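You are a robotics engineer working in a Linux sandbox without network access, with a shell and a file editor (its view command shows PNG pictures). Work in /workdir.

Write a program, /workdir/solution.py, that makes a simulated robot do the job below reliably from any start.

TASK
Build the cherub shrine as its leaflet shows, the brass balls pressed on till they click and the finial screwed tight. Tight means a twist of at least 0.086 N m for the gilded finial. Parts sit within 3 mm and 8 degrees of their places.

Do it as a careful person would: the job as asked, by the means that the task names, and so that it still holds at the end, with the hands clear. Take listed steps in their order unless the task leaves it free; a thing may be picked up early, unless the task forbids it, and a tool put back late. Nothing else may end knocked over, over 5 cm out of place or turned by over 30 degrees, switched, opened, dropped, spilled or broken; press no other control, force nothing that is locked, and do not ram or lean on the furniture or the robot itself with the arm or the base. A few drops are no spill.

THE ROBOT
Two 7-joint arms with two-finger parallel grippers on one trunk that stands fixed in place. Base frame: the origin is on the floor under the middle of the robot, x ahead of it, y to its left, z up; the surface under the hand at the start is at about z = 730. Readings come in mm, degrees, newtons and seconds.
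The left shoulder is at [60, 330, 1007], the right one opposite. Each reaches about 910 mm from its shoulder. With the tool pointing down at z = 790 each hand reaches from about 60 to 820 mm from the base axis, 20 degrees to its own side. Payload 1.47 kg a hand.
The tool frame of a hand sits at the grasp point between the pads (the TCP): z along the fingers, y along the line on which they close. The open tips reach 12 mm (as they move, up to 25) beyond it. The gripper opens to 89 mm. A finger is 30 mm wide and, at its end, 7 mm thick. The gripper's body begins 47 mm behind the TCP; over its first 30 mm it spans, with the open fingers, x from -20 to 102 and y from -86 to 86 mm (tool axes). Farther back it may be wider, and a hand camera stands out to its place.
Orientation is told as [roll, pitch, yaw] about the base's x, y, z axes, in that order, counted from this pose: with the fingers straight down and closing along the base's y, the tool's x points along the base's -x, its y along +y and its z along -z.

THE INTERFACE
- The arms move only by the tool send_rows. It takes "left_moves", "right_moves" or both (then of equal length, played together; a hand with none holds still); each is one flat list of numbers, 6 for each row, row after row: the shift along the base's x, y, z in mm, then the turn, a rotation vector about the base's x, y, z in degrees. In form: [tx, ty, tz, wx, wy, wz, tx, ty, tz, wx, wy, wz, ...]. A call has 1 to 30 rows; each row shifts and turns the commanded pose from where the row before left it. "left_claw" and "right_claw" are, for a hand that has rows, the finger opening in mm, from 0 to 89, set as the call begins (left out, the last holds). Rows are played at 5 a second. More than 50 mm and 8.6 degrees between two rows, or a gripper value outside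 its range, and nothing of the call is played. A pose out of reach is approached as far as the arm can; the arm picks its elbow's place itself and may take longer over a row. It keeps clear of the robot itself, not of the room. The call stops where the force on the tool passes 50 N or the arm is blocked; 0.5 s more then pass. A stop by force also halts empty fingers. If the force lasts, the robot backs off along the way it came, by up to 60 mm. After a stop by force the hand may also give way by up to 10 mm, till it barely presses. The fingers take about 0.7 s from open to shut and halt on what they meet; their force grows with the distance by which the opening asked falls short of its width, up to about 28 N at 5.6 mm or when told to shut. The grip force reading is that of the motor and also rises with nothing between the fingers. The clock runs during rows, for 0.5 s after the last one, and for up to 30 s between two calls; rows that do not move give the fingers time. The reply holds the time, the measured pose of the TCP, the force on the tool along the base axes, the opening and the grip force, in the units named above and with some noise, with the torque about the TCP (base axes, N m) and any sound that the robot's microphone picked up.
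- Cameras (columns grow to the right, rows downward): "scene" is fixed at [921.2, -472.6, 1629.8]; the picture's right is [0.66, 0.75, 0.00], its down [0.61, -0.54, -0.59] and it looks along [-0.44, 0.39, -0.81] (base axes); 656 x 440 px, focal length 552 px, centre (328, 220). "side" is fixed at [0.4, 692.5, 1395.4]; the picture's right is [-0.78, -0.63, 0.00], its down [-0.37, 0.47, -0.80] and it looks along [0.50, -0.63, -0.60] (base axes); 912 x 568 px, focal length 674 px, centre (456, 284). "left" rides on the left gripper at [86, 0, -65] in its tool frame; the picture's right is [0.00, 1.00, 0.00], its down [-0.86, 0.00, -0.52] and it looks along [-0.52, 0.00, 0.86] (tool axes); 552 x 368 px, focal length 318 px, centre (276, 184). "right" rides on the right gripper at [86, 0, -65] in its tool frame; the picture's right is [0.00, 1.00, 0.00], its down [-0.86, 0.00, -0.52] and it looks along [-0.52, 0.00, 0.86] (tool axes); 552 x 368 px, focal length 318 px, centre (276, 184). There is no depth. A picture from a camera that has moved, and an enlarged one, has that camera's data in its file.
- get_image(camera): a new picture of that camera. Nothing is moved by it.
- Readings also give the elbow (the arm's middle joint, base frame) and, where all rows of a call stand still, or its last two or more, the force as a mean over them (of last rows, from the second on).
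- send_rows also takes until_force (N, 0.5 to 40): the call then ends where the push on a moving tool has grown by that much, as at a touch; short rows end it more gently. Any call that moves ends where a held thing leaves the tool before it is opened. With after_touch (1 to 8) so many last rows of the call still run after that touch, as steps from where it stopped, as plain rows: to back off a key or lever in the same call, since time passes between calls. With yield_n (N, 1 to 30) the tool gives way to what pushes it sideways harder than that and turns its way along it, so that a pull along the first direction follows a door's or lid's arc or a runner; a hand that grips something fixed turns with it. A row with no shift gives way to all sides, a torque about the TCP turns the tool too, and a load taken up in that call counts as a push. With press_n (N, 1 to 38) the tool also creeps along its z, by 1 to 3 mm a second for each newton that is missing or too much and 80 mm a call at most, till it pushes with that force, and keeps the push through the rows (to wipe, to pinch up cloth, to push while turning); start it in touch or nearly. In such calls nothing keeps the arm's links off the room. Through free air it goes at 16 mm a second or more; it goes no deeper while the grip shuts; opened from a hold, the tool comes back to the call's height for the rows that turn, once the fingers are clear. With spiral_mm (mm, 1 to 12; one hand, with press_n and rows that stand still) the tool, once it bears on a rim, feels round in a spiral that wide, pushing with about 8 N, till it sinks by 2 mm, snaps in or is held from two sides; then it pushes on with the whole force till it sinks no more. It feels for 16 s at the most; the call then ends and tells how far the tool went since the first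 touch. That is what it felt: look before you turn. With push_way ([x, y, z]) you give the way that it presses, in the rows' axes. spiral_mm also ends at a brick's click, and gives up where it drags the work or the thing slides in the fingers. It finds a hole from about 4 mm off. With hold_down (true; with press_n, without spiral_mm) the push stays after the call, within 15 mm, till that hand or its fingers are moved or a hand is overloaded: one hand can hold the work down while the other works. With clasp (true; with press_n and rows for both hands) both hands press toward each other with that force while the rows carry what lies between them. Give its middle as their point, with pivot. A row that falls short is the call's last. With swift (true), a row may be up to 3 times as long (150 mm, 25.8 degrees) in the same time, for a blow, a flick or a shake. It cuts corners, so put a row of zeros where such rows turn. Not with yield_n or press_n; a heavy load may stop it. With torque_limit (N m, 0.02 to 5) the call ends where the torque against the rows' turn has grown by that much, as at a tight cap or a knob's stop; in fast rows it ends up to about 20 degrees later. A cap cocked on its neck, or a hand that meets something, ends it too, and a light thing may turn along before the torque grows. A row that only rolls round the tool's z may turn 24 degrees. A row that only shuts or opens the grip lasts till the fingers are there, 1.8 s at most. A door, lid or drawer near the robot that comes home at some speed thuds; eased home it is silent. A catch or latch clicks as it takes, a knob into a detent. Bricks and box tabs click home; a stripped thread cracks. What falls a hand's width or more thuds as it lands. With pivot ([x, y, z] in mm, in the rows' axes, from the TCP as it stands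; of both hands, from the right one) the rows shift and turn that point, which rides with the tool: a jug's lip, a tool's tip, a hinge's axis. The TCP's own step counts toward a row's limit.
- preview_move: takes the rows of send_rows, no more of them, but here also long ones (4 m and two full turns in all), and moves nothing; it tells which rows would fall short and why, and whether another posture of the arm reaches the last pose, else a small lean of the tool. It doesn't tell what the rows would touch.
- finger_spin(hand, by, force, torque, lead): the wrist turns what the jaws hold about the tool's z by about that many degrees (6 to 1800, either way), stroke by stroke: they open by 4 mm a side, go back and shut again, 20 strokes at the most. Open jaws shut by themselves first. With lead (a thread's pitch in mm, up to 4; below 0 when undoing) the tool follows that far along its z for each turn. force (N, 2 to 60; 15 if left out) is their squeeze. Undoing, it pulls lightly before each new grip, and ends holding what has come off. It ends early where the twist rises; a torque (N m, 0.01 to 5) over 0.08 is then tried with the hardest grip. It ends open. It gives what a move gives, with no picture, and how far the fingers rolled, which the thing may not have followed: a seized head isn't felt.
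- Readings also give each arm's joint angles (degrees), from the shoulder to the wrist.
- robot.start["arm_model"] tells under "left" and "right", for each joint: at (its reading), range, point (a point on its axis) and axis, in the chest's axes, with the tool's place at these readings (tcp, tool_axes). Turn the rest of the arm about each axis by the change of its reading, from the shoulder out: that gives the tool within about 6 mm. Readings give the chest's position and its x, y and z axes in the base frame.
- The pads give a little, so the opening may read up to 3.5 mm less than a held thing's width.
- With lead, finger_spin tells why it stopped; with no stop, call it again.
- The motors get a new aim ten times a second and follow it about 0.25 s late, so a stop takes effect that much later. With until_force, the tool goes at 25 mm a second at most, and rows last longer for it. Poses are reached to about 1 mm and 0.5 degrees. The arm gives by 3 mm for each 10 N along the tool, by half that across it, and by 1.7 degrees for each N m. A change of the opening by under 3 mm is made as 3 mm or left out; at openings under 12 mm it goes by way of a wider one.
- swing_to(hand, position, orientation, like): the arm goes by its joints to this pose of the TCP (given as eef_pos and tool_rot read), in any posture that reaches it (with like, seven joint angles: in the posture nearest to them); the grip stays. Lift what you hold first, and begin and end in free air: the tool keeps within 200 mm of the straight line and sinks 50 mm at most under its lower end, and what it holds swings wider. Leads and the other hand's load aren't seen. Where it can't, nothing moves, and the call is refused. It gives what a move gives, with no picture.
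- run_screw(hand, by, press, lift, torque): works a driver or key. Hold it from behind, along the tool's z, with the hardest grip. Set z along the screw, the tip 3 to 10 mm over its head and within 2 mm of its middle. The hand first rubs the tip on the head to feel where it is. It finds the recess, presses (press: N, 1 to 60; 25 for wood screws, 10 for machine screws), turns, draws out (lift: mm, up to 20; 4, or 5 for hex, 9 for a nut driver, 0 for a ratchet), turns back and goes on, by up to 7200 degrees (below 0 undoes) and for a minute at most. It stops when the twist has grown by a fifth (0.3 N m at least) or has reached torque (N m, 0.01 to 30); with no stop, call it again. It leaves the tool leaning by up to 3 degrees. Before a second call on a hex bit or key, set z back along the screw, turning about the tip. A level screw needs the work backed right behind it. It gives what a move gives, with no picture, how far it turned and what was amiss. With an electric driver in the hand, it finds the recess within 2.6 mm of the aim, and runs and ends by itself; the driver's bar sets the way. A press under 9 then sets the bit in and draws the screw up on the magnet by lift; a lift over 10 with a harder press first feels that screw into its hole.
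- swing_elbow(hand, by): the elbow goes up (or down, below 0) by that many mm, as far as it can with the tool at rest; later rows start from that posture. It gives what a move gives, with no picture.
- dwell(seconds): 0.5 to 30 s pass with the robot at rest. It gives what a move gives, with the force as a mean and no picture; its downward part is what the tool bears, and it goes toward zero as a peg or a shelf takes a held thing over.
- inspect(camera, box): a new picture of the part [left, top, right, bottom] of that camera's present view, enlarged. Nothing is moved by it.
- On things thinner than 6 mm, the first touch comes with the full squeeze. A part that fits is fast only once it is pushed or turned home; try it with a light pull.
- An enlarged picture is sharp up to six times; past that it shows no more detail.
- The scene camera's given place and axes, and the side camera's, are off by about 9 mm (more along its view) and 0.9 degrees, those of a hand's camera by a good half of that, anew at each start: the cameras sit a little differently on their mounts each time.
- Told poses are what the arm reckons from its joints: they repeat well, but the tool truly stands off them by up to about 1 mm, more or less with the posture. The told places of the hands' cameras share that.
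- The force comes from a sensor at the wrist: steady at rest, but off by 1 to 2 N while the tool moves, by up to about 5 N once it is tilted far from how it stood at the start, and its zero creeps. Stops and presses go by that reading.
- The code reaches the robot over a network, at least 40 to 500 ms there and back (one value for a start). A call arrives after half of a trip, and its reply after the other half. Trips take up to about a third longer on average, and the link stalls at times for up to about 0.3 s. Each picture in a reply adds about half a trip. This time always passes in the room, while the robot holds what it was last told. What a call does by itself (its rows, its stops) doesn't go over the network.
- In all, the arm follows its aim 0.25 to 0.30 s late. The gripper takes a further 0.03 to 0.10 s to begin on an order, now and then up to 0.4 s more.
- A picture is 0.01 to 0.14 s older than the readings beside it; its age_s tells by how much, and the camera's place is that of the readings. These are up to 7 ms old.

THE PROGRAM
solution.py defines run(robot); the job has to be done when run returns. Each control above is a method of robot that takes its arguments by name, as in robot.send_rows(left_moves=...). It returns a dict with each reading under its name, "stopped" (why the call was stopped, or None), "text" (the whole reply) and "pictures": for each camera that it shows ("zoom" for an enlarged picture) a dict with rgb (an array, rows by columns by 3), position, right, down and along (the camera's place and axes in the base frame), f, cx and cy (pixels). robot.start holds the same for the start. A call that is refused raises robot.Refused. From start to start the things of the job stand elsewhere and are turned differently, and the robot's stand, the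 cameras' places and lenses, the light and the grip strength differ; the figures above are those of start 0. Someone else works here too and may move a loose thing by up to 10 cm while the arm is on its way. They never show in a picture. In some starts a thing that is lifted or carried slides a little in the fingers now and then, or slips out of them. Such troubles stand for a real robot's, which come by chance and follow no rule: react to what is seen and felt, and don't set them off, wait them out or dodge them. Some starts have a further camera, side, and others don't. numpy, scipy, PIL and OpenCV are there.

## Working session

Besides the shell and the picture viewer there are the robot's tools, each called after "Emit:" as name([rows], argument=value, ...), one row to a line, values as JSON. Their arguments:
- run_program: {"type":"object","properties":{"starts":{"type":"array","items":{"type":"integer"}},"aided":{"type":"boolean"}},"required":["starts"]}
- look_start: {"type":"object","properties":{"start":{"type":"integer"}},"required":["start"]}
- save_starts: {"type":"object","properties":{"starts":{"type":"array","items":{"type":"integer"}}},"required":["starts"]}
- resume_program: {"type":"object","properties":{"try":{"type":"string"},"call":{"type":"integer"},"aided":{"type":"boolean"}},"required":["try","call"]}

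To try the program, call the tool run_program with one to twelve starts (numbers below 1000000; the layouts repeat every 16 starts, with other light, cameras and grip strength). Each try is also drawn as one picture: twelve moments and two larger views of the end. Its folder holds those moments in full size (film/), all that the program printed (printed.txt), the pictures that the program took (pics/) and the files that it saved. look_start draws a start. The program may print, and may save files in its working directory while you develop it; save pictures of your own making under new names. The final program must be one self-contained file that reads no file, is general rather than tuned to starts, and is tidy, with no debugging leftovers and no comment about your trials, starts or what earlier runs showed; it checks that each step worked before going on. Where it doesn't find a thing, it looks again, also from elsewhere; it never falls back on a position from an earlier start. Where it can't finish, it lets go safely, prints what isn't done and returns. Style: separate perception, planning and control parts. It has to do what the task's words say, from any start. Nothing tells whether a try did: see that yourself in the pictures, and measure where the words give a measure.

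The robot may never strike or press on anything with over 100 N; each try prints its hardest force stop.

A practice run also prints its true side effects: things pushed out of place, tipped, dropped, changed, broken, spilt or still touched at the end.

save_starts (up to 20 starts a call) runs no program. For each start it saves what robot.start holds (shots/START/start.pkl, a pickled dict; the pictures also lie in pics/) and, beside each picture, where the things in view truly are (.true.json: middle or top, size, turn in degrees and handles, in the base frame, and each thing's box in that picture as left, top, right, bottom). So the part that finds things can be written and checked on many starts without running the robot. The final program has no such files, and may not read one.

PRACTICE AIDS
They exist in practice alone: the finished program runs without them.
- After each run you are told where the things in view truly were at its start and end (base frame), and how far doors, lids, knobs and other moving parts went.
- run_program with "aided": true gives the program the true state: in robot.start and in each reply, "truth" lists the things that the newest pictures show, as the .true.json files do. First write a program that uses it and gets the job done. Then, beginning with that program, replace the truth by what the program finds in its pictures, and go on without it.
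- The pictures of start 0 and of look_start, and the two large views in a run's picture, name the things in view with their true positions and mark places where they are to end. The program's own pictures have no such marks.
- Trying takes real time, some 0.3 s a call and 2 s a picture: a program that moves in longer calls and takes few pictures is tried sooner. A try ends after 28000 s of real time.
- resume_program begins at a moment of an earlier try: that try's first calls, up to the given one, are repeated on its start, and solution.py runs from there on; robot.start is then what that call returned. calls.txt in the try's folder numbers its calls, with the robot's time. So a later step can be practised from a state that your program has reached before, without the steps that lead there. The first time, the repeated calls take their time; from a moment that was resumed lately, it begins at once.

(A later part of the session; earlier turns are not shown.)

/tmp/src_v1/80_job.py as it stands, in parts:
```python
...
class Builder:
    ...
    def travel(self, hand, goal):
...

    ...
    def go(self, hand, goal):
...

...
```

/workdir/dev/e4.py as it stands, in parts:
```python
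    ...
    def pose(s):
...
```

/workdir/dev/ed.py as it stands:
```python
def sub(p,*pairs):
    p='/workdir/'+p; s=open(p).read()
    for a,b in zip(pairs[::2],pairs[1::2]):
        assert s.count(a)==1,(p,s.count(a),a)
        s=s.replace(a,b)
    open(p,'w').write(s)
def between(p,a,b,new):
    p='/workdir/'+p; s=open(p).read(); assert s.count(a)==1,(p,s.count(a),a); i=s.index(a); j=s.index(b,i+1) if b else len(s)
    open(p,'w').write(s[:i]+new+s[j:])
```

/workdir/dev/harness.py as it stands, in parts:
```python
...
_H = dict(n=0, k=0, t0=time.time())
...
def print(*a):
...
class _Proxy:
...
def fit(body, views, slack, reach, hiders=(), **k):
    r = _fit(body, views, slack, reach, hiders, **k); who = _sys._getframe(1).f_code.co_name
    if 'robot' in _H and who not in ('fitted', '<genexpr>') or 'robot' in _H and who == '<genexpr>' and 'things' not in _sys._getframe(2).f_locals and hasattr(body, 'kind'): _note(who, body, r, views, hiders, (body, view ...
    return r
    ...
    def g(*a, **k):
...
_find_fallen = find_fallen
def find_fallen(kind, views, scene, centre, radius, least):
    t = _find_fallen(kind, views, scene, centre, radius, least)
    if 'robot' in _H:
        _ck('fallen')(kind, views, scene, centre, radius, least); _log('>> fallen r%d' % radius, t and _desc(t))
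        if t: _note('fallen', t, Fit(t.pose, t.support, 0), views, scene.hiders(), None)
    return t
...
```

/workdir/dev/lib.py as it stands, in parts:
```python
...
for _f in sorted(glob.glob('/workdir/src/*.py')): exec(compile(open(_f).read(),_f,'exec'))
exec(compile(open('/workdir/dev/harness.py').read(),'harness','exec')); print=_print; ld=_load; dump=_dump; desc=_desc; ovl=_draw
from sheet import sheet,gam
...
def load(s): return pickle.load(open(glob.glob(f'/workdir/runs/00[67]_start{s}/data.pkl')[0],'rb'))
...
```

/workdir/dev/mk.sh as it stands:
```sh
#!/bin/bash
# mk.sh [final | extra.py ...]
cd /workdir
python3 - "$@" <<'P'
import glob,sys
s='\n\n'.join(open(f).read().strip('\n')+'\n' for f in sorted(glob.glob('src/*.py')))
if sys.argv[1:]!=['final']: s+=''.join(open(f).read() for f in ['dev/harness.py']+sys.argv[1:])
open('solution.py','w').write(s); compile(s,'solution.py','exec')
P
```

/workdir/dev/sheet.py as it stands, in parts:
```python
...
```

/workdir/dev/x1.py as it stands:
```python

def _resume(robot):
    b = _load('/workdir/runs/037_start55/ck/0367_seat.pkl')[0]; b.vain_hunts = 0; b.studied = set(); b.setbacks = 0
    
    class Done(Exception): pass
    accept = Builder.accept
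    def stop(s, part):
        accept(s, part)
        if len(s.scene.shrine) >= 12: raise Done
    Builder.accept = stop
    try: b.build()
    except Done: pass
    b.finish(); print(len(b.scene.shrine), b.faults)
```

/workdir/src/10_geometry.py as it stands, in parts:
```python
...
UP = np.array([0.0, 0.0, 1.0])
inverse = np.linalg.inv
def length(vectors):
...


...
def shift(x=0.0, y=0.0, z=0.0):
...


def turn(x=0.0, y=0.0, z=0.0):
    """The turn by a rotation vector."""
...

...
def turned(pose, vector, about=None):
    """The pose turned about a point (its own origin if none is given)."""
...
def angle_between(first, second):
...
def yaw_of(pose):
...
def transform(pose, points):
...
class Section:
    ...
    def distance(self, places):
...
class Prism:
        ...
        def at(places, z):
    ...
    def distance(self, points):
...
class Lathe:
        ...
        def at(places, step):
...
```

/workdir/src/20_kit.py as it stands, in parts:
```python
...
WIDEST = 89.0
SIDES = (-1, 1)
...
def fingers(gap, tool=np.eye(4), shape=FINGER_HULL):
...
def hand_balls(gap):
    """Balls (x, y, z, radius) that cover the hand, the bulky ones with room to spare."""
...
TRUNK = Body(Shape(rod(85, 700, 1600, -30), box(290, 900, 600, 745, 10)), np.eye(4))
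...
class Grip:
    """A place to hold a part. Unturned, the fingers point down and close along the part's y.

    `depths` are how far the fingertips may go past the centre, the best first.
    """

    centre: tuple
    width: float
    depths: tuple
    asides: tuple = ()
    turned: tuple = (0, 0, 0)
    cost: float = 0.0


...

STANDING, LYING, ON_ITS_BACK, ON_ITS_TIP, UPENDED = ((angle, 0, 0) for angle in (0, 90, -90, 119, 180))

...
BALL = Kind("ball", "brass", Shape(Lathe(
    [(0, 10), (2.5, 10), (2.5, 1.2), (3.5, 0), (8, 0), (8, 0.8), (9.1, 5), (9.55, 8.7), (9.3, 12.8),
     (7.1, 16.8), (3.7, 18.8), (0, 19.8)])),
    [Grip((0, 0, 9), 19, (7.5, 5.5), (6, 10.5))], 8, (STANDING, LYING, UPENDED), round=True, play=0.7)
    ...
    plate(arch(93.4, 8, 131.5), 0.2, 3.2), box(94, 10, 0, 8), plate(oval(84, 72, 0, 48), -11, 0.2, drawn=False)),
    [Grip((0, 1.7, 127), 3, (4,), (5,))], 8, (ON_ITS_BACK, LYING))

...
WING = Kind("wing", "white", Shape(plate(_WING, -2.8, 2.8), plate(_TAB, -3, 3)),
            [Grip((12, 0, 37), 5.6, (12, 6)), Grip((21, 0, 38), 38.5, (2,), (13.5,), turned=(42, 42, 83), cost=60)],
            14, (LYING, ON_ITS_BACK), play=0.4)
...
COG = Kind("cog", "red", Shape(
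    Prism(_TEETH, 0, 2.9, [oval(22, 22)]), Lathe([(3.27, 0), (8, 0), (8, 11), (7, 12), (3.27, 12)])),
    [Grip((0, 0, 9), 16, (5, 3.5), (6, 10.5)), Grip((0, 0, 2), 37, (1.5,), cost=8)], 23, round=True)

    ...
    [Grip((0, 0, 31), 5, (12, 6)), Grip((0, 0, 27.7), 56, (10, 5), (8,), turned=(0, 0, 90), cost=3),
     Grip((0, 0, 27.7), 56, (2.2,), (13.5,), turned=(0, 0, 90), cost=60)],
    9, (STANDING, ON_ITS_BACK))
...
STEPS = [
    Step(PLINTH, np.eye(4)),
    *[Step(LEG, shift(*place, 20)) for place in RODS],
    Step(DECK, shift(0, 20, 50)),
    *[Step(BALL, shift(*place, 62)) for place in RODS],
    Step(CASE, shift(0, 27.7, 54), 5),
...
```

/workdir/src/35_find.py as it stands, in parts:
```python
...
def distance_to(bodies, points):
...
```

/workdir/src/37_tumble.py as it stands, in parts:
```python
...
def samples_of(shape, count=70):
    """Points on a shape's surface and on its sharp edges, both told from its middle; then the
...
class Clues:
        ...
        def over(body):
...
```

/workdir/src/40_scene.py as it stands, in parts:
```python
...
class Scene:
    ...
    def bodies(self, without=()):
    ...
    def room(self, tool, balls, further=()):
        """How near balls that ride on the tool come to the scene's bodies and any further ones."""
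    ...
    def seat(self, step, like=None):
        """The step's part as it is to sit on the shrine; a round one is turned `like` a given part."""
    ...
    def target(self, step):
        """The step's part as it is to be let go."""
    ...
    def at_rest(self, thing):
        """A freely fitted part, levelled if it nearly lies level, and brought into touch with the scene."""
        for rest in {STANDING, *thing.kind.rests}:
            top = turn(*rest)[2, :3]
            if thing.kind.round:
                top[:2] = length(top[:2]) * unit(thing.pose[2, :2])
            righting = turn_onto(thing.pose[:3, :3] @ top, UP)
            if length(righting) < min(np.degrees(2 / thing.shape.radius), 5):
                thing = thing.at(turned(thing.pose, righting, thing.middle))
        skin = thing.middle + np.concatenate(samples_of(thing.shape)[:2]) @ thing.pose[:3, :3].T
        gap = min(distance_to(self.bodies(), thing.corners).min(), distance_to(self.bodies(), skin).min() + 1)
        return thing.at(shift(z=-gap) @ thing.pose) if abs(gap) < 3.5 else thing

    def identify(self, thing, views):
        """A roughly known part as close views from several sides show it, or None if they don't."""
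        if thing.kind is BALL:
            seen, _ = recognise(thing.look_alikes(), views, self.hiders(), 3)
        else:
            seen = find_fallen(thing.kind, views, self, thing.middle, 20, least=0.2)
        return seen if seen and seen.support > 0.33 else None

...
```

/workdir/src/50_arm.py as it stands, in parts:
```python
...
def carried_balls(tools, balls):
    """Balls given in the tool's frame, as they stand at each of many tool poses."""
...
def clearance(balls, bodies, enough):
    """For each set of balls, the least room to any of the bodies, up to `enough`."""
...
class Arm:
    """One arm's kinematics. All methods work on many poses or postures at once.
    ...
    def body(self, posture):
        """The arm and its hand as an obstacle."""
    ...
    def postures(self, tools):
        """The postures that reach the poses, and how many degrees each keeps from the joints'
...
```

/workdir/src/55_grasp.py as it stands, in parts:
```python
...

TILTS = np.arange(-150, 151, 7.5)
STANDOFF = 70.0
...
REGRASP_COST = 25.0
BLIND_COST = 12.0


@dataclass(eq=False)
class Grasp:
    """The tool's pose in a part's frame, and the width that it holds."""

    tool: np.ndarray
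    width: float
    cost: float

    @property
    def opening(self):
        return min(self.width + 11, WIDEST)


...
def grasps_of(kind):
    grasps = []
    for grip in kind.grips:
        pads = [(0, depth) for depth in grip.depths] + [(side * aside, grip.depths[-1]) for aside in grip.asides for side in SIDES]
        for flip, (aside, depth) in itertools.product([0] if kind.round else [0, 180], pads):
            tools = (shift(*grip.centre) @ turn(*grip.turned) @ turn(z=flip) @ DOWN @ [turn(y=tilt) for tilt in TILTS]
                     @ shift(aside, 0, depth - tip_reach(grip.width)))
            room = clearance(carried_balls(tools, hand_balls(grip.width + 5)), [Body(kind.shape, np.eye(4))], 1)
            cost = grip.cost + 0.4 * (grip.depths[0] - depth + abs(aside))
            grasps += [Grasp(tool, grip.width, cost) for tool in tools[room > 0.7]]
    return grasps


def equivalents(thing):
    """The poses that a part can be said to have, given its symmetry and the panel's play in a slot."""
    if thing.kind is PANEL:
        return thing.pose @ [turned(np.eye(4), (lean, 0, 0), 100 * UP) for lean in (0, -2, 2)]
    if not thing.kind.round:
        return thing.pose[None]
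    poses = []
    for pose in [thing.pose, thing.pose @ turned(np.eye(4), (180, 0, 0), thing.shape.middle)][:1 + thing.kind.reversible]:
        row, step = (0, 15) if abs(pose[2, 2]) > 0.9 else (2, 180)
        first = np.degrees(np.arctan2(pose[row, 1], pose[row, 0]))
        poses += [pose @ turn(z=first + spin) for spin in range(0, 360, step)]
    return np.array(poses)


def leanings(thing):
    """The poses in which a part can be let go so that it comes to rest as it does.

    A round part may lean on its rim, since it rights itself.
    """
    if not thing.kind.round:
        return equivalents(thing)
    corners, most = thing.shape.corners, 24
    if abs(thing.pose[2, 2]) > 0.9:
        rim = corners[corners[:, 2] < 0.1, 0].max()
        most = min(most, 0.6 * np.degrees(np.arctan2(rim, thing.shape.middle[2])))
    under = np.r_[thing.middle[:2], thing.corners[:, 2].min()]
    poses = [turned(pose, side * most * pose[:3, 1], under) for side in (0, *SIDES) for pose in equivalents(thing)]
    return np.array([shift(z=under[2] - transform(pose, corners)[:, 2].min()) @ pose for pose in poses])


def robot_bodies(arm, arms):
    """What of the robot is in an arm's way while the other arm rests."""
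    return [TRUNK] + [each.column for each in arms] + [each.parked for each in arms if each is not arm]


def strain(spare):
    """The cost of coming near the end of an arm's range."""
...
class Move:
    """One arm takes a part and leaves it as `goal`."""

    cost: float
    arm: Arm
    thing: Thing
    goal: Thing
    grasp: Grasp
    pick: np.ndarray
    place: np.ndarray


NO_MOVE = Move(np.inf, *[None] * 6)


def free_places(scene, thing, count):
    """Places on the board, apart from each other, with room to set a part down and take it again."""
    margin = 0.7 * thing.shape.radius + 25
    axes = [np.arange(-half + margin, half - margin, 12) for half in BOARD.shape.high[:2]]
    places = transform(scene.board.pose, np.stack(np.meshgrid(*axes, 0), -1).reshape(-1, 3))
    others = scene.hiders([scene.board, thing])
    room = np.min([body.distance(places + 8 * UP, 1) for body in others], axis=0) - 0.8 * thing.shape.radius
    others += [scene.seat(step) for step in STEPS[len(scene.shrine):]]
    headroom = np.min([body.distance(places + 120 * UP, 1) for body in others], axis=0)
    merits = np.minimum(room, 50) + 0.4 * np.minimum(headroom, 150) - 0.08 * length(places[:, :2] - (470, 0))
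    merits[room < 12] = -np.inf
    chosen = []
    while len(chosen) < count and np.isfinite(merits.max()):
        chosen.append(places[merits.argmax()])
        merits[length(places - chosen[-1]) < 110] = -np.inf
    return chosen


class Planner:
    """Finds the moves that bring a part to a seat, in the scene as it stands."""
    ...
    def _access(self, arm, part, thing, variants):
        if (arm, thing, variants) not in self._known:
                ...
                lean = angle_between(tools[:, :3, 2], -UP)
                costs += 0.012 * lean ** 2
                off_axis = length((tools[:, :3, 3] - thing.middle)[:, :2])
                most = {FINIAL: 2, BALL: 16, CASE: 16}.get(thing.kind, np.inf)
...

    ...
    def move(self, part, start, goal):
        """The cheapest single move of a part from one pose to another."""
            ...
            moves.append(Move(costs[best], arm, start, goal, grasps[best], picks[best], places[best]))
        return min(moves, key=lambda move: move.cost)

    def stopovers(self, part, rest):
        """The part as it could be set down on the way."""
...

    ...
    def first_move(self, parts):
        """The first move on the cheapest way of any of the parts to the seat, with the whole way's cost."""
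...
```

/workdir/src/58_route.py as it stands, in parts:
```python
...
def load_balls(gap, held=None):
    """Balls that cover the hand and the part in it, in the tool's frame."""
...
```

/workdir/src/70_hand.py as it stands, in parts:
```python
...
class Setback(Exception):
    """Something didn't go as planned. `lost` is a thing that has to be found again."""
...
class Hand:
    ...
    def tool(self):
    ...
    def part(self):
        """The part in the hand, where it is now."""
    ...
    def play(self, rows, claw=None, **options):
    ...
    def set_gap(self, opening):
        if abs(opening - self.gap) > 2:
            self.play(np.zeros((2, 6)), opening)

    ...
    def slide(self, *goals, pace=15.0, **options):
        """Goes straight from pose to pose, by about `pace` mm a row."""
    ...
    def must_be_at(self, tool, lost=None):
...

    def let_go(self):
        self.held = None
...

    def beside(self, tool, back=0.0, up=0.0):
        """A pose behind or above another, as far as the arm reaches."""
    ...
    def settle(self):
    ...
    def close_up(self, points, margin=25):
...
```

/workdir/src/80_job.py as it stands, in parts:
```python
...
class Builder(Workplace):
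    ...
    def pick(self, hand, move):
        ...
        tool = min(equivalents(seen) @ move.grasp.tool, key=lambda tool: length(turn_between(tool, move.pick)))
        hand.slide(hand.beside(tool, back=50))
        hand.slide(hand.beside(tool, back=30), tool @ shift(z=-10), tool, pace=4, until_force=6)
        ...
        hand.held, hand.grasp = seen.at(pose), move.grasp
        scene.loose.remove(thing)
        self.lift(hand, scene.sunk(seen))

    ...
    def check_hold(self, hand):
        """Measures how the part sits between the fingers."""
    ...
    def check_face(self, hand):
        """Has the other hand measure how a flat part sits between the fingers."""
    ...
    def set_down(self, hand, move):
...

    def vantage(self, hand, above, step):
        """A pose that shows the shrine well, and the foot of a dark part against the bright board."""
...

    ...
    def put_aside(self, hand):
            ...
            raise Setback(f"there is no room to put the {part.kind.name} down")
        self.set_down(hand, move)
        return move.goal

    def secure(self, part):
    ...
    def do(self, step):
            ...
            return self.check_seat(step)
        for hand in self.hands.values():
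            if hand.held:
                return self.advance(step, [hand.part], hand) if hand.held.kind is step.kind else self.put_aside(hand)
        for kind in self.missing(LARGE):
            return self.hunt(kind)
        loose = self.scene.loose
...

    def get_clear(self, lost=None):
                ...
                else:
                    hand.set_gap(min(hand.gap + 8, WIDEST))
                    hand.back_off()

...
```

```bash
cd /workdir/dev; cat > /tmp/e.py <<'E'
from ed import *
sub('dev/harness.py',"who not in ('fitted', '<genexpr>') or 'robot' in _H and who == '<genexpr>' and 'things' not in _sys._getframe(2).f_locals and","who != 'fitted' and not _H.get('quiet') and",
"    t = _find_fallen(kind, views, scene, centre, radius, least)\n","    _H['quiet'] = 1; t = _find_fallen(kind, views, scene, centre, radius, least); _H['quiet'] = 0\n")
sub('src/20_kit.py','[Grip((0, 1.7, 127), 3, (4,), (5,))], 8, (ON_ITS_BACK, LYING))',
'''[Grip((0, 1.7, 127), 3, (4,), (5,)), Grip((0, 1.7, 119), 85, (1,), turned=(0, 0, 90), cost=60)],
    8, (ON_ITS_BACK, LYING, STANDING))''')
E
python3 - < /tmp/e.py
cat > t_fallen.py <<'E'
from lib import *
st=load(17)['start']; arms=[Arm(x,st) for x in('left','right')]
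for f in sorted(glob.glob('/workdir/dev/fallen/*.pkl')):
    sc,t=ld(f)
    if sys.argv[1:] and not any(a in t.kind.name or a in f for a in sys.argv[1:]): continue
    t=sc.at_rest(t); sc.loose.append(t); t0=time.time()
    pl=Planner(sc,arms); G=grasps_of(t.kind); w=set()
    for a in arms: w|={g.width for g,c in zip(G,pl._access(a,t,t,equivalents)[0]) if np.isfinite(c)}
    out=[]
    for k in [i for i,s in enumerate(STEPS) if s.kind is t.kind]:
        while len(sc.shrine)<k: sc.shrine.append(sc.seat(STEPS[len(sc.shrine)]))
        p2=Planner(sc,arms,sc.target(STEPS[k])); p2._known=dict(pl._known); m=p2.first_move([t])
        out.append('%.0f'%m.cost+(' w%g lean %.0f>%.0f %s'%(m.grasp.width,angle_between(m.pick[:3,2],-UP),angle_between(m.place[:3,2],-UP),'seat' if m.goal is p2.seat else 'stop') if np.isfinite(m.cost) else ''))
    print(f[-8:-4],desc(t),'face %.0f'%angle_between(t.pose[:3,1],-UP),'widths',w,out,'%.0fs'%(time.time()-t0),flush=True)
E
timeout 570 python3 t_fallen.py
```

```text
16_2 cherub panel [444, -363, 820] up1.0 s0.58 face 90 widths {3, 85} ['0 w3 lean 0>0 seat'] 0s
17_1 medallion [473, -251, 765] up-1.0 s0.58 face 88 widths set() ['inf'] 5s
17_3 wing [537, -181, 748] up-0.0 s0.55 face 180 widths {38.5} ['205 w38.5 lean 0>0 stop', '205 w38.5 lean 0>0 stop'] 2s
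17_5 candle [423, 106, 749] up-0.0 s0.75 face 5 widths {14} ['34 w14 lean 53>38 seat', '34 w14 lean 53>38 seat'] 8s
17_7 timer case [218, 61, 727] up1.0 s0.55 face 90 widths {50, 6} ['0 w50 lean 4>0 seat'] 0s
18_0 wing [401, -207, 755] up0.7 s0.70 face 90 widths {5.6} ['8 w5.6 lean 48>0 seat', '8 w5.6 lean 48>0 seat'] 0s
18_1 medallion [506, -646, 734] up-0.1 s0.54 face 177 widths {56} ['109 w56 lean 55>38 stop'] 3s
18_3 wing [411, -693, 733] up0.0 s0.60 face 180 widths {38.5} ['208 w38.5 lean 0>0 stop', '206 w38.5 lean 0>0 stop'] 2s
18_4 cog [498, 89, 748] up1.0 s0.73 face 90 widths {16} ['0 w16 lean 0>0 seat'] 0s
18_5 candle [457, -1, 765] up0.7 s0.72 face 41 widths {14} ['26 w14 lean 19>30 seat', '26 w14 lean 19>30 seat'] 1s
18_6 deck [433, 47, 769] up1.0 s0.72 face 105 widths {8, 84} ['11 w84 lean 16>7 seat'] 0s
20_4 cog [447, -9, 736] up1.0 s0.66 face 90 widths {16} ['0 w16 lean 0>0 seat'] 0s
22_0 wing [408, -158, 766] up-0.8 s0.61 face 90 widths {5.6} ['inf', 'inf'] 2s
22_1 medallion [449, -260, 745] up-0.0 s0.57 face 178 widths {56} ['inf'] 3s
22_4 cog [546, 134, 751] up1.0 s0.61 face 90 widths {16} ['42 w16 lean 37>38 stop'] 1s
22_6 deck [468, 45, 777] up1.0 s0.67 face 90 widths {8, 84} ['2 w84 lean 15>0 seat'] 0s
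23_0 wing [395, -121, 755] up0.7 s0.64 face 89 widths set() ['inf', 'inf'] 2s
23_1 medallion [478, -478, 733] up-0.0 s0.51 face 178 widths set() ['inf'] 3s
23_4 cog [357, -24, 748] up-1.0 s0.52 face 90 widths {37} ['inf'] 2s
23_6 deck [503, 74, 797] up0.9 s0.67 face 90 widths {8, 84} ['3 w84 lean 31>0 seat'] 0s
25_0 wing [496, 109, 765] up0.0 s0.60 face 180 widths {38.5} ['205 w38.5 lean 0>0 stop', '209 w38.5 lean 0>0 stop'] 2s
25_2 cherub panel [460, -271, 749] up-0.1 s0.67 face 15 widths set() ['inf'] 0s
25_3 wing [524, 546, 733] up-0.0 s0.51 face 0 widths {38.5} ['212 w38.5 lean 0>0 stop', '212 w38.5 lean 0>0 stop'] 2s
25_4 cog [483, 245, 749] up-1.0 s0.65 face 99 widths {37} ['inf'] 2s
25_5 candle [542, -137, 750] up-0.0 s0.69 face 114 widths {14} ['81 w14 lean 22>23 stop', '81 w14 lean 22>23 stop'] 13s
25_6 deck [490, 243, 791] up0.9 s0.75 face 90 widths {8, 84} ['3 w84 lean 26>0 seat'] 0s
28_1 medallion [308, -413, 734] up-0.0 s0.51 face 177 widths {56} ['inf'] 3s
28_3 wing [519, 176, 745] up0.0 s0.54 face 180 widths {38.5} ['218 w38.5 lean 0>0 stop', 'inf'] 2s
28_4 cog [496, -15, 748] up-1.0 s0.65 face 90 widths {37} ['inf'] 1s
28_5 candle [418, -93, 749] up-0.0 s0.76 face 46 widths {14} ['41 w14 lean 45>45 seat', '41 w14 lean 45>45 seat'] 7s
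28_6 deck [338, 228, 751] up-1.0 s0.42 face 97 widths {84} ['inf'] 0s
28_7 timer case [406, 345, 774] up0.0 s0.55 face 175 widths {16} ['78 w16 lean 5>0 stop'] 1s
68_2 cherub panel [627, 47, 787] up0.6 s0.63 face 35 widths set() ['inf'] 2s
```

```bash
cd /workdir; tar czf bak/src_044.tgz src; cd dev; cat > /tmp/e.py <<'E'
from ed import *
between('src/40_scene.py','        skin = thing.middle +','    def identify(','''        marks = thing.middle + samples_of(thing.shape)[1] @ thing.pose[:3, :3].T
        lifts = np.arange(-3, 3.1, 0.25)
        gaps = [distance_to(self.bodies(), np.r_[thing.corners, marks] + lift * UP).min() for lift in lifts]
        return thing.at(shift(z=lifts[(np.abs(gaps) + 0.5 * abs(lifts)).argmin()]) @ thing.pose)

''')
sub('src/20_kit.py','''STANDING, LYING, ON_ITS_BACK, ON_ITS_TIP, UPENDED =''','''MAKESHIFT = 250.0  # The cost of a grip that only serves to pick a fallen part up.
CROSSWISE = (0, 0, 90)
STANDING, LYING, ON_ITS_BACK, ON_ITS_TIP, UPENDED =''',
'''[Grip((0, 1.7, 127), 3, (4,), (5,)), Grip((0, 1.7, 119), 85, (1,), turned=(0, 0, 90), cost=60)],''',
'''[Grip((0, 1.7, 127), 3, (4,), (5,)), Grip((0, 1.7, 119), 85, (6, 1), turned=CROSSWISE, cost=MAKESHIFT + 30)]
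    + [Grip((x * side, 1.7, z), 3, (6,), cost=MAKESHIFT) for side in SIDES for x, z in ((22, 116), (38, 92))]
    + [Grip((x, 0, 4), 10, (4,), cost=MAKESHIFT) for x in (-40, 0, 40)]
    + [Grip((48 * side, -3, 4), 8, (2.2,), turned=(90, 0, 0), cost=MAKESHIFT) for side in SIDES],''',
'''            [Grip((12, 0, 37), 5.6, (12, 6)), Grip((21, 0, 38), 38.5, (2,), (13.5,), turned=(42, 42, 83), cost=60)],''',
'''            [Grip((12, 0, 37), 5.6, (12, 6)), Grip((21, 0, 38), 38.5, (6, 1.6), turned=(42, 42, 83), cost=MAKESHIFT),
             Grip((0, 0, -4), 14, (6, 1.6), turned=CROSSWISE, cost=MAKESHIFT + 10)]
            + [Grip((x, 0, z), 5.8, (5,), cost=MAKESHIFT) for x, z in ((0, 9), (25, 29), (41, 54), (12, 46))],''',
'''     Grip((0, 0, 27.7), 56, (2.2,), (13.5,), turned=(0, 0, 90), cost=60)],''',
'''     Grip((0, 0, 6), 7.8, (5,), cost=MAKESHIFT), Grip((0, 0, 21.7), 43.3, (2.5,), turned=(90, 0, 0), cost=MAKESHIFT),
     *[Grip((0, 0, z), width, (2.5,), turned=CROSSWISE, cost=MAKESHIFT) for z, width in ((-3, 35.8), (17, 56))]],''',
'Grip((0, 0, 2), 37, (1.5,), cost=8)], 23, round=True)','Grip((0, 0, 2), 37, (1.5,), cost=8),\n     Grip((0, 0, 1.5), 37, (5,), (10.5,), cost=MAKESHIFT)], 23, (STANDING, UPENDED), round=True)')
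s=open('/workdir/src/20_kit.py').read().replace('turned=(0, 0, 90)','turned=CROSSWISE'); open('/workdir/src/20_kit.py','w').write(s)
sub('src/55_grasp.py','TILTS = np.arange(-150, 151, 7.5)','TILTS = np.arange(-180, 180, 7.5)',
'BLIND_COST = 12.0\n','''BLIND_COST = 12.0
HANDOVER_COST = 200.0
HANDOVER_STANDOFF = 110.0
MEETINGS = shift(430, 0, 1080) @ [turn(*vector) for vector in Rotation.random(1500, 0).as_rotvec(degrees=True)]
''',
'''    """One arm takes a part and leaves it as `goal`."""
''','''    """One arm takes a part and leaves it as `goal`: set down, or `taken` over by the other hand."""
''','''    place: np.ndarray

''','''    place: np.ndarray
    taken: Grasp = None

''','''    A round part may lean on its rim, since it rights itself.
''','''    A round part may lean on its rim, since it rights itself; the flat cog does so from far over.
''','''    poses = [turned(pose, side * most * pose[:3, 1], under) for side in (0, *SIDES) for pose in equivalents(thing)]
''','''    leans = [0, -most, most] + [-62, 62] * (thing.kind is COG)
    poses = [turned(pose, lean * pose[:3, 1], under) for lean in leans for pose in equivalents(thing)]
''','''def free_places(scene, thing, count):''','''def room_between(first, second):
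    """The least room between two sets of balls."""
    return (length(first[:, None, :3] - second[:, :3]) - first[:, 3:] - second[:, 3]).min()


@lru_cache(maxsize=200)
def swept(grasp):
    """Balls that cover the open hand on the last of its way to a grasp."""
    return np.concatenate(carried_balls(grasp.tool @ [shift(z=-back) for back in (0, 12, 30)], hand_balls(grasp.opening)))


def meeting(scene, kind, grasps):
    """The cost and the pose of the best way to hold a part in the air with a grasp for each arm."""
    if room_between(*map(swept, grasps.values())) < 4:
        return np.inf, None
    poses, costs, balls = MEETINGS @ shift(*-kind.shape.middle), 0, {}
    for arm, grasp in grasps.items():
        tools = poses @ grasp.tool
        (near, spare), (far, far_spare) = (arm.postures(tools @ shift(z=-back)) for back in (0, HANDOVER_STANDOFF))
        costs += strain((np.minimum(spare, far_spare) - 5) * (abs(far - near).max(1) < 45))
        costs += 0.001 * angle_between(tools[:, :3, 2], -UP) ** 2
        balls[arm] = arm.balls(near), carried_balls(tools, hand_balls(grasp.opening))
    for best in costs.argsort()[:np.isfinite(costs).sum()]:
        whole = {arm: np.r_[links[best], hand[best]] for arm, (links, hand) in balls.items()}
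        if all(room_between(balls[arm][0][best], whole[other]) > 30
               and clearance(whole[arm][None], scene.bodies() + [TRUNK, arm.column, other.column], 26)[0] > 25
               for arm, other in itertools.permutations(grasps)):
            return costs[best], poses[best]
    return np.inf, None


def free_places(scene, thing, count):''',
'''    def stopovers(self, part, rest):''','''    def _takeover(self, giver, part, grasp):
        """How the other arm can take a held part over for its seat: the cost, the part's pose and the new grasp."""
        if (giver, grasp) not in self._known:
            taker = next(arm for arm in self.arms if arm is not giver)
            options = [(np.inf, None, None)]
            for seating, taken in ranked(part.kind, self._access(taker, part, self.seat, equivalents)[0])[:24]:
                if seating < min(option[0] for option in options) - 8:
                    cost, pose = meeting(self.scene, part.kind, {giver: grasp, taker: taken})
                    options.append((seating + cost, pose, taken))
            self._known[giver, grasp] = min(options, key=lambda option: option[0])
        return self._known[giver, grasp]

    def handover(self, part, start):
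        """The cheapest move of a part from a pose into the hand that is to seat it."""
        best = NO_MOVE
        for arm in self.arms:
            costs, picks = self._access(arm, part, start, equivalents)
            for taking, grasp in ranked(part.kind, costs):
                if HANDOVER_COST + taking < best.cost - 20:
                    cost, pose, taken = self._takeover(arm, part, grasp)
                    if HANDOVER_COST + taking + cost < best.cost:
                        best = Move(HANDOVER_COST + taking + cost, arm, start, part.at(pose), grasp,
                                    picks[grasps_of(part.kind).index(grasp)], pose @ grasp.tool, taken)
        return best

    def stopovers(self, part, rest):''',
'''            return min(moves, key=lambda move: move.cost)

        lying''','''            best = min(moves, key=lambda move: move.cost)
            if best.cost < HANDOVER_COST or part.kind.round:
                return best
            return min(best, self.handover(part, start), key=lambda move: move.cost)

        lying''',
'''def equivalents(thing):''','''def ranked(kind, costs):
    """The possible grasps of a kind with their whole costs, the cheapest first."""
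    pairs = [(cost + grasp.cost, grasp) for cost, grasp in zip(costs, grasps_of(kind)) if np.isfinite(cost)]
    return sorted(pairs, key=lambda pair: pair[0])


def equivalents(thing):''',
'''                costs += 0.012 * lean ** 2
''','''                costs += 0.012 * lean ** 2 + [MAKESHIFT * (grasp.cost >= MAKESHIFT) for grasp in grasps_of(thing.kind)]
''')
sub('dev/t_fallen.py',"else 'stop')","else 'HAND w%g'%m.taken.width if m.taken else 'stop')")
E
python3 - < /tmp/e.py;  (timeout 570 python3 t_fallen.py wing cog > /tmp/a.txt 2>&1 &); timeout 570 python3 t_fallen.py panel medal deck; sleep 20; cat /tmp/a.txt
```

```text
16_2 cherub panel [444, -363, 820] up1.0 s0.58 face 90 widths {10, 3, 85} ['0 w3 lean 0>0 seat'] 0s
17_1 medallion [473, -251, 765] up-1.0 s0.58 face 88 widths {35.8, 7.8, 56} ['470 w7.8 lean 4>78 HAND w56'] 13s
18_1 medallion [506, -646, 734] up-0.1 s0.54 face 177 widths {56, 35.8} ['463 w35.8 lean 3>48 HAND w56'] 11s
18_6 deck [433, 47, 769] up1.0 s0.72 face 105 widths {8, 84} ['11 w84 lean 16>7 seat'] 0s
22_1 medallion [449, -260, 745] up-0.0 s0.57 face 178 widths set() ['inf'] 3s
22_6 deck [468, 45, 777] up1.0 s0.67 face 90 widths {8, 84} ['2 w84 lean 15>0 seat'] 0s
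23_1 medallion [478, -478, 734] up-0.0 s0.51 face 178 widths {35.8} ['474 w35.8 lean 2>48 HAND w56'] 7s
23_6 deck [503, 74, 797] up0.9 s0.67 face 90 widths {8, 84} ['3 w84 lean 31>0 seat'] 0s
25_2 cherub panel [460, -271, 750] up-0.1 s0.67 face 15 widths {8} ['455 w8 lean 5>45 HAND w3'] 0s
25_6 deck [490, 243, 791] up0.9 s0.75 face 90 widths {8, 84} ['3 w84 lean 26>0 seat'] 0s
28_1 medallion [308, -413, 734] up-0.0 s0.51 face 177 widths {56, 35.8} ['466 w35.8 lean 5>56 HAND w56'] 12s
28_6 deck [338, 228, 749] up-1.0 s0.42 face 97 widths {84} ['231 w84 lean 17>83 HAND w84'] 1s
68_2 cherub panel [627, 47, 787] up0.6 s0.63 face 35 widths {8} ['460 w8 lean 33>43 HAND w3'] 4s
17_3 wing [537, -181, 746] up-0.0 s0.55 face 180 widths {38.5} ['743 w38.5 lean 0>0 stop', '744 w38.5 lean 0>0 stop'] 5s
18_0 wing [401, -207, 755] up0.7 s0.70 face 90 widths {5.8, 5.6} ['8 w5.6 lean 48>0 seat', '8 w5.6 lean 48>0 seat'] 0s
18_3 wing [411, -693, 733] up0.0 s0.60 face 180 widths {38.5, 14} ['467 w14 lean 0>48 HAND w5.6', '466 w14 lean 0>48 HAND w5.6'] 4s
18_4 cog [498, 89, 748] up1.0 s0.73 face 90 widths {16} ['0 w16 lean 0>0 seat'] 1s
20_4 cog [447, -9, 736] up1.0 s0.66 face 90 widths {16} ['0 w16 lean 0>0 seat'] 1s
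22_0 wing [408, -158, 766] up-0.8 s0.61 face 90 widths {5.8, 5.6, 14} ['463 w5.8 lean 2>67 HAND w5.6', '463 w5.8 lean 2>67 HAND w5.6'] 7s
22_4 cog [546, 134, 746] up1.0 s0.61 face 90 widths {16} ['48 w16 lean 45>45 stop'] 4s
23_0 wing [395, -121, 755] up0.7 s0.64 face 89 widths {5.8} ['511 w5.8 lean 25>22 seat', '511 w5.8 lean 25>23 seat'] 5s
23_4 cog [357, -24, 748] up-1.0 s0.52 face 90 widths {37} ['inf'] 7s
25_0 wing [496, 109, 765] up0.0 s0.60 face 180 widths {38.5, 14} ['466 w14 lean 0>47 HAND w5.6', '467 w14 lean 0>47 HAND w5.6'] 4s
25_3 wing [524, 546, 733] up-0.0 s0.51 face 0 widths {14} ['466 w14 lean 0>43 HAND w5.6', '467 w14 lean 0>43 HAND w5.6'] 4s
25_4 cog [483, 245, 749] up-1.0 s0.65 face 99 widths {37} ['inf'] 6s
28_3 wing [519, 176, 745] up0.0 s0.54 face 180 widths {14} ['466 w14 lean 0>47 HAND w5.6', '466 w14 lean 0>47 HAND w5.6'] 4s
28_4 cog [496, -15, 748] up-1.0 s0.65 face 90 widths {37} ['inf'] 4s
```

```bash
cd /workdir/dev; cat > /tmp/e.py <<'E'
from ed import *
between('src/40_scene.py','        marks = thing.middle +','    def identify(','''        marks = np.r_[thing.corners, thing.middle + samples_of(thing.shape)[1] @ thing.pose[:3, :3].T]

        def misfit(lift):
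            gaps = np.array([body.distance(marks + lift * UP, 10).min() for body in self.bodies()])
            return max(gaps.min(), 0) - gaps[gaps < 0].sum() + 0.5 * abs(lift)

        return thing.at(shift(z=min(np.arange(-3, 3.1, 0.25), key=misfit)) @ thing.pose)

''')
s=open('/workdir/src/20_kit.py').read().replace('(6, 1.6)','(6, 0)').replace('(6, 1),','(6, 0),').replace('(2.2,)','(0,)').replace('(2.5,)','(0,)').replace('Grip((48 * side, -3, 4)','Grip((48 * side, -2, 4)'); open('/workdir/src/20_kit.py','w').write(s)
sub('src/20_kit.py','''    `depths` are how far the fingertips may go past the centre, the best first.
''','''    `depths` are how far the fingertips may go past the centre, the best first. From a depth
    of 0 they feel their way on till they touch what the part lies on.
''')
sub('src/55_grasp.py','''    width: float
    cost: float

''','''    width: float
    cost: float
    shallow: bool

''','Grasp(tool, grip.width, cost)','Grasp(tool, grip.width, cost, not depth)')
E
python3 - < /tmp/e.py; cat > /tmp/x.py <<'E'
from lib import *
st=load(17)['start']; arms=[Arm(x,st) for x in('left','right')]
sc,t=ld('fallen/28_4.pkl'); t=sc.at_rest(t); sc.loose.append(t); pl=Planner(sc,arms); G=grasps_of(COG)
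tilt=np.array([angle_between(g.tool[:3,2],-UP) for g in G]).round()
print(len(G),sorted(set(tilt)))
for a in arms:
    c=pl._access(a,t,t,equivalents)[0]; print('pick',sorted(set(tilt[np.isfinite(c)].tolist())))
    for s in pl.stopovers(t,STANDING):
        c=pl._access(a,t,s,leanings)[0]; print('  put',s.middle,max(tilt[np.isfinite(c)],default=None))
E
python3 - < /tmp/x.py
```

```text
226 [np.float64(0.0), np.float64(8.0), np.float64(15.0), np.float64(23.0), np.float64(30.0), np.float64(38.0), np.float64(45.0), np.float64(53.0), np.float64(60.0), np.float64(68.0), np.float64(75.0), np.float64(83.0), np.float64(90.0), np.float64(97.0), np.float64(105.0), np.float64(112.0), np.float64(120.0), np.float64(127.0), np.float64(135.0), np.float64(142.0), np.float64(150.0), np.float64(157.0), np.float64(165.0), np.float64(172.0), np.float64(180.0)]
pick [120.0, 127.0, 135.0, 142.0, 150.0, 157.0, 165.0, 172.0, 180.0]
  put [377.32 -86.33 748.22] 120.0
  put [617.22 237.74 748.22] 120.0
  put [497.33 -98.29 748.22] 120.0
pick [120.0, 127.0, 135.0, 142.0, 150.0, 157.0, 165.0, 172.0, 180.0]
  put [377.32 -86.33 748.22] 120.0
  put [617.22 237.74 748.22] 120.0
  put [497.33 -98.29 748.22] 120.0
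```

```bash
cd /workdir/dev; cat > /tmp/e.py <<'E'
from ed import *
between('src/55_grasp.py','    leans = [0, -most, most]','def robot_bodies','''    poses = []
    for lean, drop in [(0, 0), (-most, 0), (most, 0)] + [(-62, 10), (62, 10)] * (thing.kind is COG):
        for pose in equivalents(thing):
            pose = turned(pose, lean * pose[:3, 1], under)
            poses.append(shift(z=under[2] + drop - transform(pose, corners)[:, 2].min()) @ pose)
    return np.array(poses)


''')
between('src/80_job.py','        hand.slide(hand.beside(tool, back=50))','        scene.loose.remove(thing)\n        self.lift','''        hand.take(seen, move.grasp, tool, lost=thing)
''')
sub('src/70_hand.py','    def let_go(self):','''    def take(self, part, grasp, tool, lost=None):
        """Slides the open fingers over a part and shuts them on it."""
        self.slide(self.beside(tool, back=50))
        self.slide(self.beside(tool, back=30), tool @ shift(z=-10), tool, pace=4, until_force=6)
        self.must_be_at(tool, lost)
        if grasp.shallow:
            self.slide(tool @ shift(z=5), pace=0.7, until_force=2)
        self.set_gap(0)
        if not max(grasp.width - 4, 1) < self.gap < grasp.width + (1.3 if part.kind is BALL else 2.5):
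            raise Setback(f"the fingers missed the {part.kind.name}", lost)
        pose = shift(*(inverse(self.tool) @ tool)[:3, 3] * (1, 0, 1)) @ inverse(grasp.tool)
        if part.kind is COG:
            pose = pose @ turn(z=yaw_of(inverse(tool @ pose) @ part.pose))
        self.held, self.grasp = part.at(pose), grasp

    def let_go(self):''')
sub('src/80_job.py','    def vantage(self, hand, above, step):','''    def hand_over(self, giver, move):
        """Holds the part up for the other hand to take."""
        taker = self.other(giver)
        self.check_face(giver)
        self.go(giver, move.place)
        self.check_hold(giver)
        taker.set_gap(move.taken.opening + 10)
        self.travel(taker, giver.part.pose @ move.taken.tool @ shift(z=-HANDOVER_STANDOFF))
        taker.settle()
        part = giver.part
        views = [hand.close_up(part.corners) for hand in (giver, taker)]
        part = part.at(fit(part, views, [2, 2, 2, 5, 5, 5], 4, fingers(giver.gap, giver.tool)).pose)
        taker.take(part, move.taken, part.pose @ move.taken.tool)
        giver.let_go()
        giver.slide(giver.beside(giver.tool, back=HANDOVER_STANDOFF))

    def vantage(self, hand, above, step):''',
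'''        else:
            self.set_down(hand, move)
''','''        elif move.taken:
            self.hand_over(hand, move)
        else:
            self.set_down(hand, move)
''',
'''        for hand in self.hands.values():
            if self.scene.room(hand.tool, load_balls(hand.gap, hand.held), [lost] if lost else []) < 12:
''','''        for hand in self.hands.values():
            other = self.other(hand)
            further = [thing for thing in (lost, other.held and other.part) if thing]
            if self.scene.room(hand.tool, load_balls(hand.gap, hand.held), further) < 12:
''')
sub('src/70_hand.py','            self.play(np.zeros((2, 6)), opening)','            self.play(np.zeros((2, 6)), min(opening, WIDEST))')
sub('src/80_job.py','hand.set_gap(min(hand.gap + 8, WIDEST))','hand.set_gap(hand.gap + 8)',
'''        views = [hand.close_up(part.corners) for hand in (giver, taker)]
        part = part.at(fit(part, views, [2, 2, 2, 5, 5, 5], 4, fingers(giver.gap, giver.tool)).pose)
''','''        views = [hand.close_up(part.corners) for hand in (giver, taker)]
        for view in views:
            view.hiders = fingers(giver.gap, giver.tool) + fingers(taker.gap, taker.tool)
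        part = part.at(fit(part, views, [2, 2, 2, 5, 5, 5], 4).pose)
''')
E
python3 - < /tmp/e.py; (timeout 570 python3 t_fallen.py wing cog > /tmp/a.txt 2>&1 &); timeout 570 python3 t_fallen.py panel medal; sleep 25; cat /tmp/a.txt; cat rs.sh; ls ../runs/042_start68/ck | awk '$0>"0420" && $0<"0445"'
```

```text
16_2 cherub panel [444, -363, 820] up1.0 s0.58 face 90 widths {10, 3, 85} ['0 w3 lean 0>0 seat'] 0s
17_1 medallion [473, -251, 765] up-1.0 s0.58 face 88 widths {35.8, 7.8, 56} ['470 w7.8 lean 4>78 HAND w56'] 14s
18_1 medallion [506, -646, 734] up-0.1 s0.54 face 177 widths {56, 35.8, 43.3} ['464 w43.3 lean 3>40 HAND w56'] 12s
22_1 medallion [449, -260, 745] up-0.0 s0.57 face 178 widths set() ['inf'] 3s
23_1 medallion [478, -478, 734] up-0.0 s0.51 face 178 widths {35.8, 43.3} ['474 w35.8 lean 2>48 HAND w56'] 7s
25_2 cherub panel [460, -271, 750] up-0.1 s0.67 face 15 widths {8} ['455 w8 lean 5>45 HAND w3'] 0s
28_1 medallion [308, -413, 734] up-0.0 s0.51 face 177 widths {56, 35.8, 43.3} ['466 w35.8 lean 12>66 HAND w56'] 13s
68_2 cherub panel [627, 47, 787] up0.6 s0.63 face 35 widths {8} ['458 w8 lean 35>40 HAND w3'] 5s
17_3 wing [537, -181, 746] up-0.0 s0.55 face 180 widths {38.5} ['744 w38.5 lean 0>0 stop', '744 w38.5 lean 0>0 stop'] 6s
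18_0 wing [401, -207, 755] up0.7 s0.70 face 90 widths {5.8, 5.6} ['8 w5.6 lean 48>0 seat', '8 w5.6 lean 48>0 seat'] 0s
18_3 wing [411, -693, 733] up0.0 s0.60 face 180 widths {38.5, 14} ['468 w14 lean 0>48 HAND w5.6', '466 w14 lean 0>48 HAND w5.6'] 5s
18_4 cog [498, 89, 748] up1.0 s0.73 face 90 widths {16} ['0 w16 lean 0>0 seat'] 1s
20_4 cog [447, -9, 736] up1.0 s0.66 face 90 widths {16} ['0 w16 lean 0>0 seat'] 1s
22_0 wing [408, -158, 766] up-0.8 s0.61 face 90 widths {5.8, 5.6, 14} ['463 w5.8 lean 2>67 HAND w5.6', '463 w5.8 lean 2>67 HAND w5.6'] 8s
22_4 cog [546, 134, 747] up1.0 s0.61 face 90 widths {16} ['46 w16 lean 45>45 stop'] 5s
23_0 wing [395, -121, 755] up0.7 s0.64 face 89 widths {5.8} ['511 w5.8 lean 25>22 seat', '511 w5.8 lean 25>23 seat'] 7s
23_4 cog [357, -24, 748] up-1.0 s0.52 face 90 widths {37} ['inf'] 8s
25_0 wing [496, 109, 765] up0.0 s0.60 face 180 widths {38.5, 14} ['466 w14 lean 0>47 HAND w5.6', '468 w14 lean 0>47 HAND w5.6'] 5s
25_3 wing [524, 546, 733] up-0.0 s0.51 face 0 widths {38.5, 14} ['466 w14 lean 0>43 HAND w5.6', '468 w14 lean 0>43 HAND w5.6'] 6s
25_4 cog [483, 245, 749] up-1.0 s0.65 face 99 widths {37} ['297 w37 lean 62>51 stop'] 6s
28_3 wing [519, 176, 745] up0.0 s0.54 face 180 widths {14} ['466 w14 lean 0>47 HAND w5.6', '466 w14 lean 0>47 HAND w5.6'] 4s
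28_4 cog [496, -15, 748] up-1.0 s0.65 face 90 widths {37} ['296 w37 lean 60>58 stop'] 3s
#!/bin/bash
# rs.sh RUN CKPREFIX [last step count]
cd /workdir; f=$(ls /workdir/runs/$1/ck/$2* | head -1)
cat > dev/x1.py <<P

def _resume(robot):
    b = _load('$f')[0]; b.vain_hunts = 0; b.studied = set(); b.setbacks = 0
    $4
    class Done(Exception): pass
    accept = Builder.accept
    def stop(s, part):
        accept(s, part)
        if len(s.scene.shrine) >= ${3:-99}: raise Done
    Builder.accept = stop
    try: b.build()
    except Done: pass
    b.finish(); print(len(b.scene.shrine), b.faults)
P
dev/mk.sh dev/x1.py; echo $f
0429_recover.pkl
0440_stock.pkl
```

```bash
cd /workdir; sed -i 's/b.studied = set();/b.studied = set(); b.strayed = getattr(b, "strayed", set());/' dev/rs.sh; dev/rs.sh 042_start68 0429_recover 12 "b.recover(_load('/workdir/runs/042_start68/ck/0429_recover.pkl')[1])"; cat dev/x1.py | head -5
```

```text
/workdir/runs/042_start68/ck/0429_recover.pkl

def _resume(robot):
    b = _load('/workdir/runs/042_start68/ck/0429_recover.pkl')[0]; b.vain_hunts = 0; b.studied = set(); b.strayed = getattr(b, "strayed", set()); b.setbacks = 0
    b.recover(_load('/workdir/runs/042_start68/ck/0429_recover.pkl')[1])
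    class Done(Exception): pass
```

Emit:
resume_program(try="042_start68", call=429)

```text
start 68: the program ran to its end; ended at 836 s after 115 calls; force stops 0; side effects: none; picture: runs/045_start68/film.png
truly, at the start (base frame, mm): black plinth middle [620.0, -19.0, 777.0], turned -169.0 degrees; turned leg middle [657.0, 393.0, 741.0], turned 3.0 degrees; turned leg middle [443.0, 237.0, 740.0], turned 90.0 degrees; turned leg middle [601.0, 159.0, 757.0], turned -171.0 degrees; turned leg middle [477.0, 282.0, 757.0], turned 1.0 degrees; black deck middle [591.0, 299.0, 757.0], turned -8.0 degrees; gilded timer case middle [738.0, 199.0, 816.0], turned -1.0 degrees; cherub panel middle [767.0, -300.0, 807.0], turned -90.0 degrees; resin wing middle [760.0, -172.0, 775.0], turned -90.0 degrees; candle cup middle [798.0, -175.0, 753.0], turned -127.0 degrees; little candle middle [630.0, -206.0, 766.0], turned -23.0 degrees; resin wing middle [690.0, -172.0, 775.0], turned -90.0 degrees; candle cup middle [549.0, -411.0, 742.0], turned 100.0 degrees; little candle middle [510.0, -195.0, 766.0], turned 80.0 degrees; halo cog middle [790.0, 90.0, 748.0], turned 83.0 degrees; oval medallion middle [690.0, -290.0, 764.0], turned -90.0 degrees
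truly, at the end (base frame, mm): black plinth middle [620.0, -19.0, 777.0], turned -169.0 degrees; turned leg middle [687.0, 5.0, 777.0], turned -57.0 degrees; turned leg middle [550.0, -23.0, 777.0], turned -86.0 degrees; turned leg middle [561.0, -81.0, 777.0], turned 175.0 degrees; turned leg middle [699.0, -54.0, 777.0], turned 16.0 degrees; black deck middle [625.0, -39.0, 807.0], turned -169.0 degrees; gilded timer case middle [626.0, -46.0, 870.0], turned -169.0 degrees; cherub panel middle [620.0, -10.0, 861.0], turned -169.0 degrees; resin wing middle [760.0, -172.0, 775.0], turned -90.0 degrees; candle cup middle [798.0, -175.0, 753.0], turned -127.0 degrees; little candle middle [630.0, -206.0, 766.0], turned -23.0 degrees; resin wing middle [690.0, -172.0, 775.0], turned -90.0 degrees; candle cup middle [549.0, -411.0, 742.0], turned 100.0 degrees; little candle middle [510.0, -195.0, 766.0], turned 80.0 degrees; halo cog middle [790.0, 90.0, 748.0], turned 83.0 degrees; oval medallion middle [690.0, -290.0, 764.0], turned -90.0 degrees
115 12 []
calls 115 robot s 835.5 real 254 cpu 33
```

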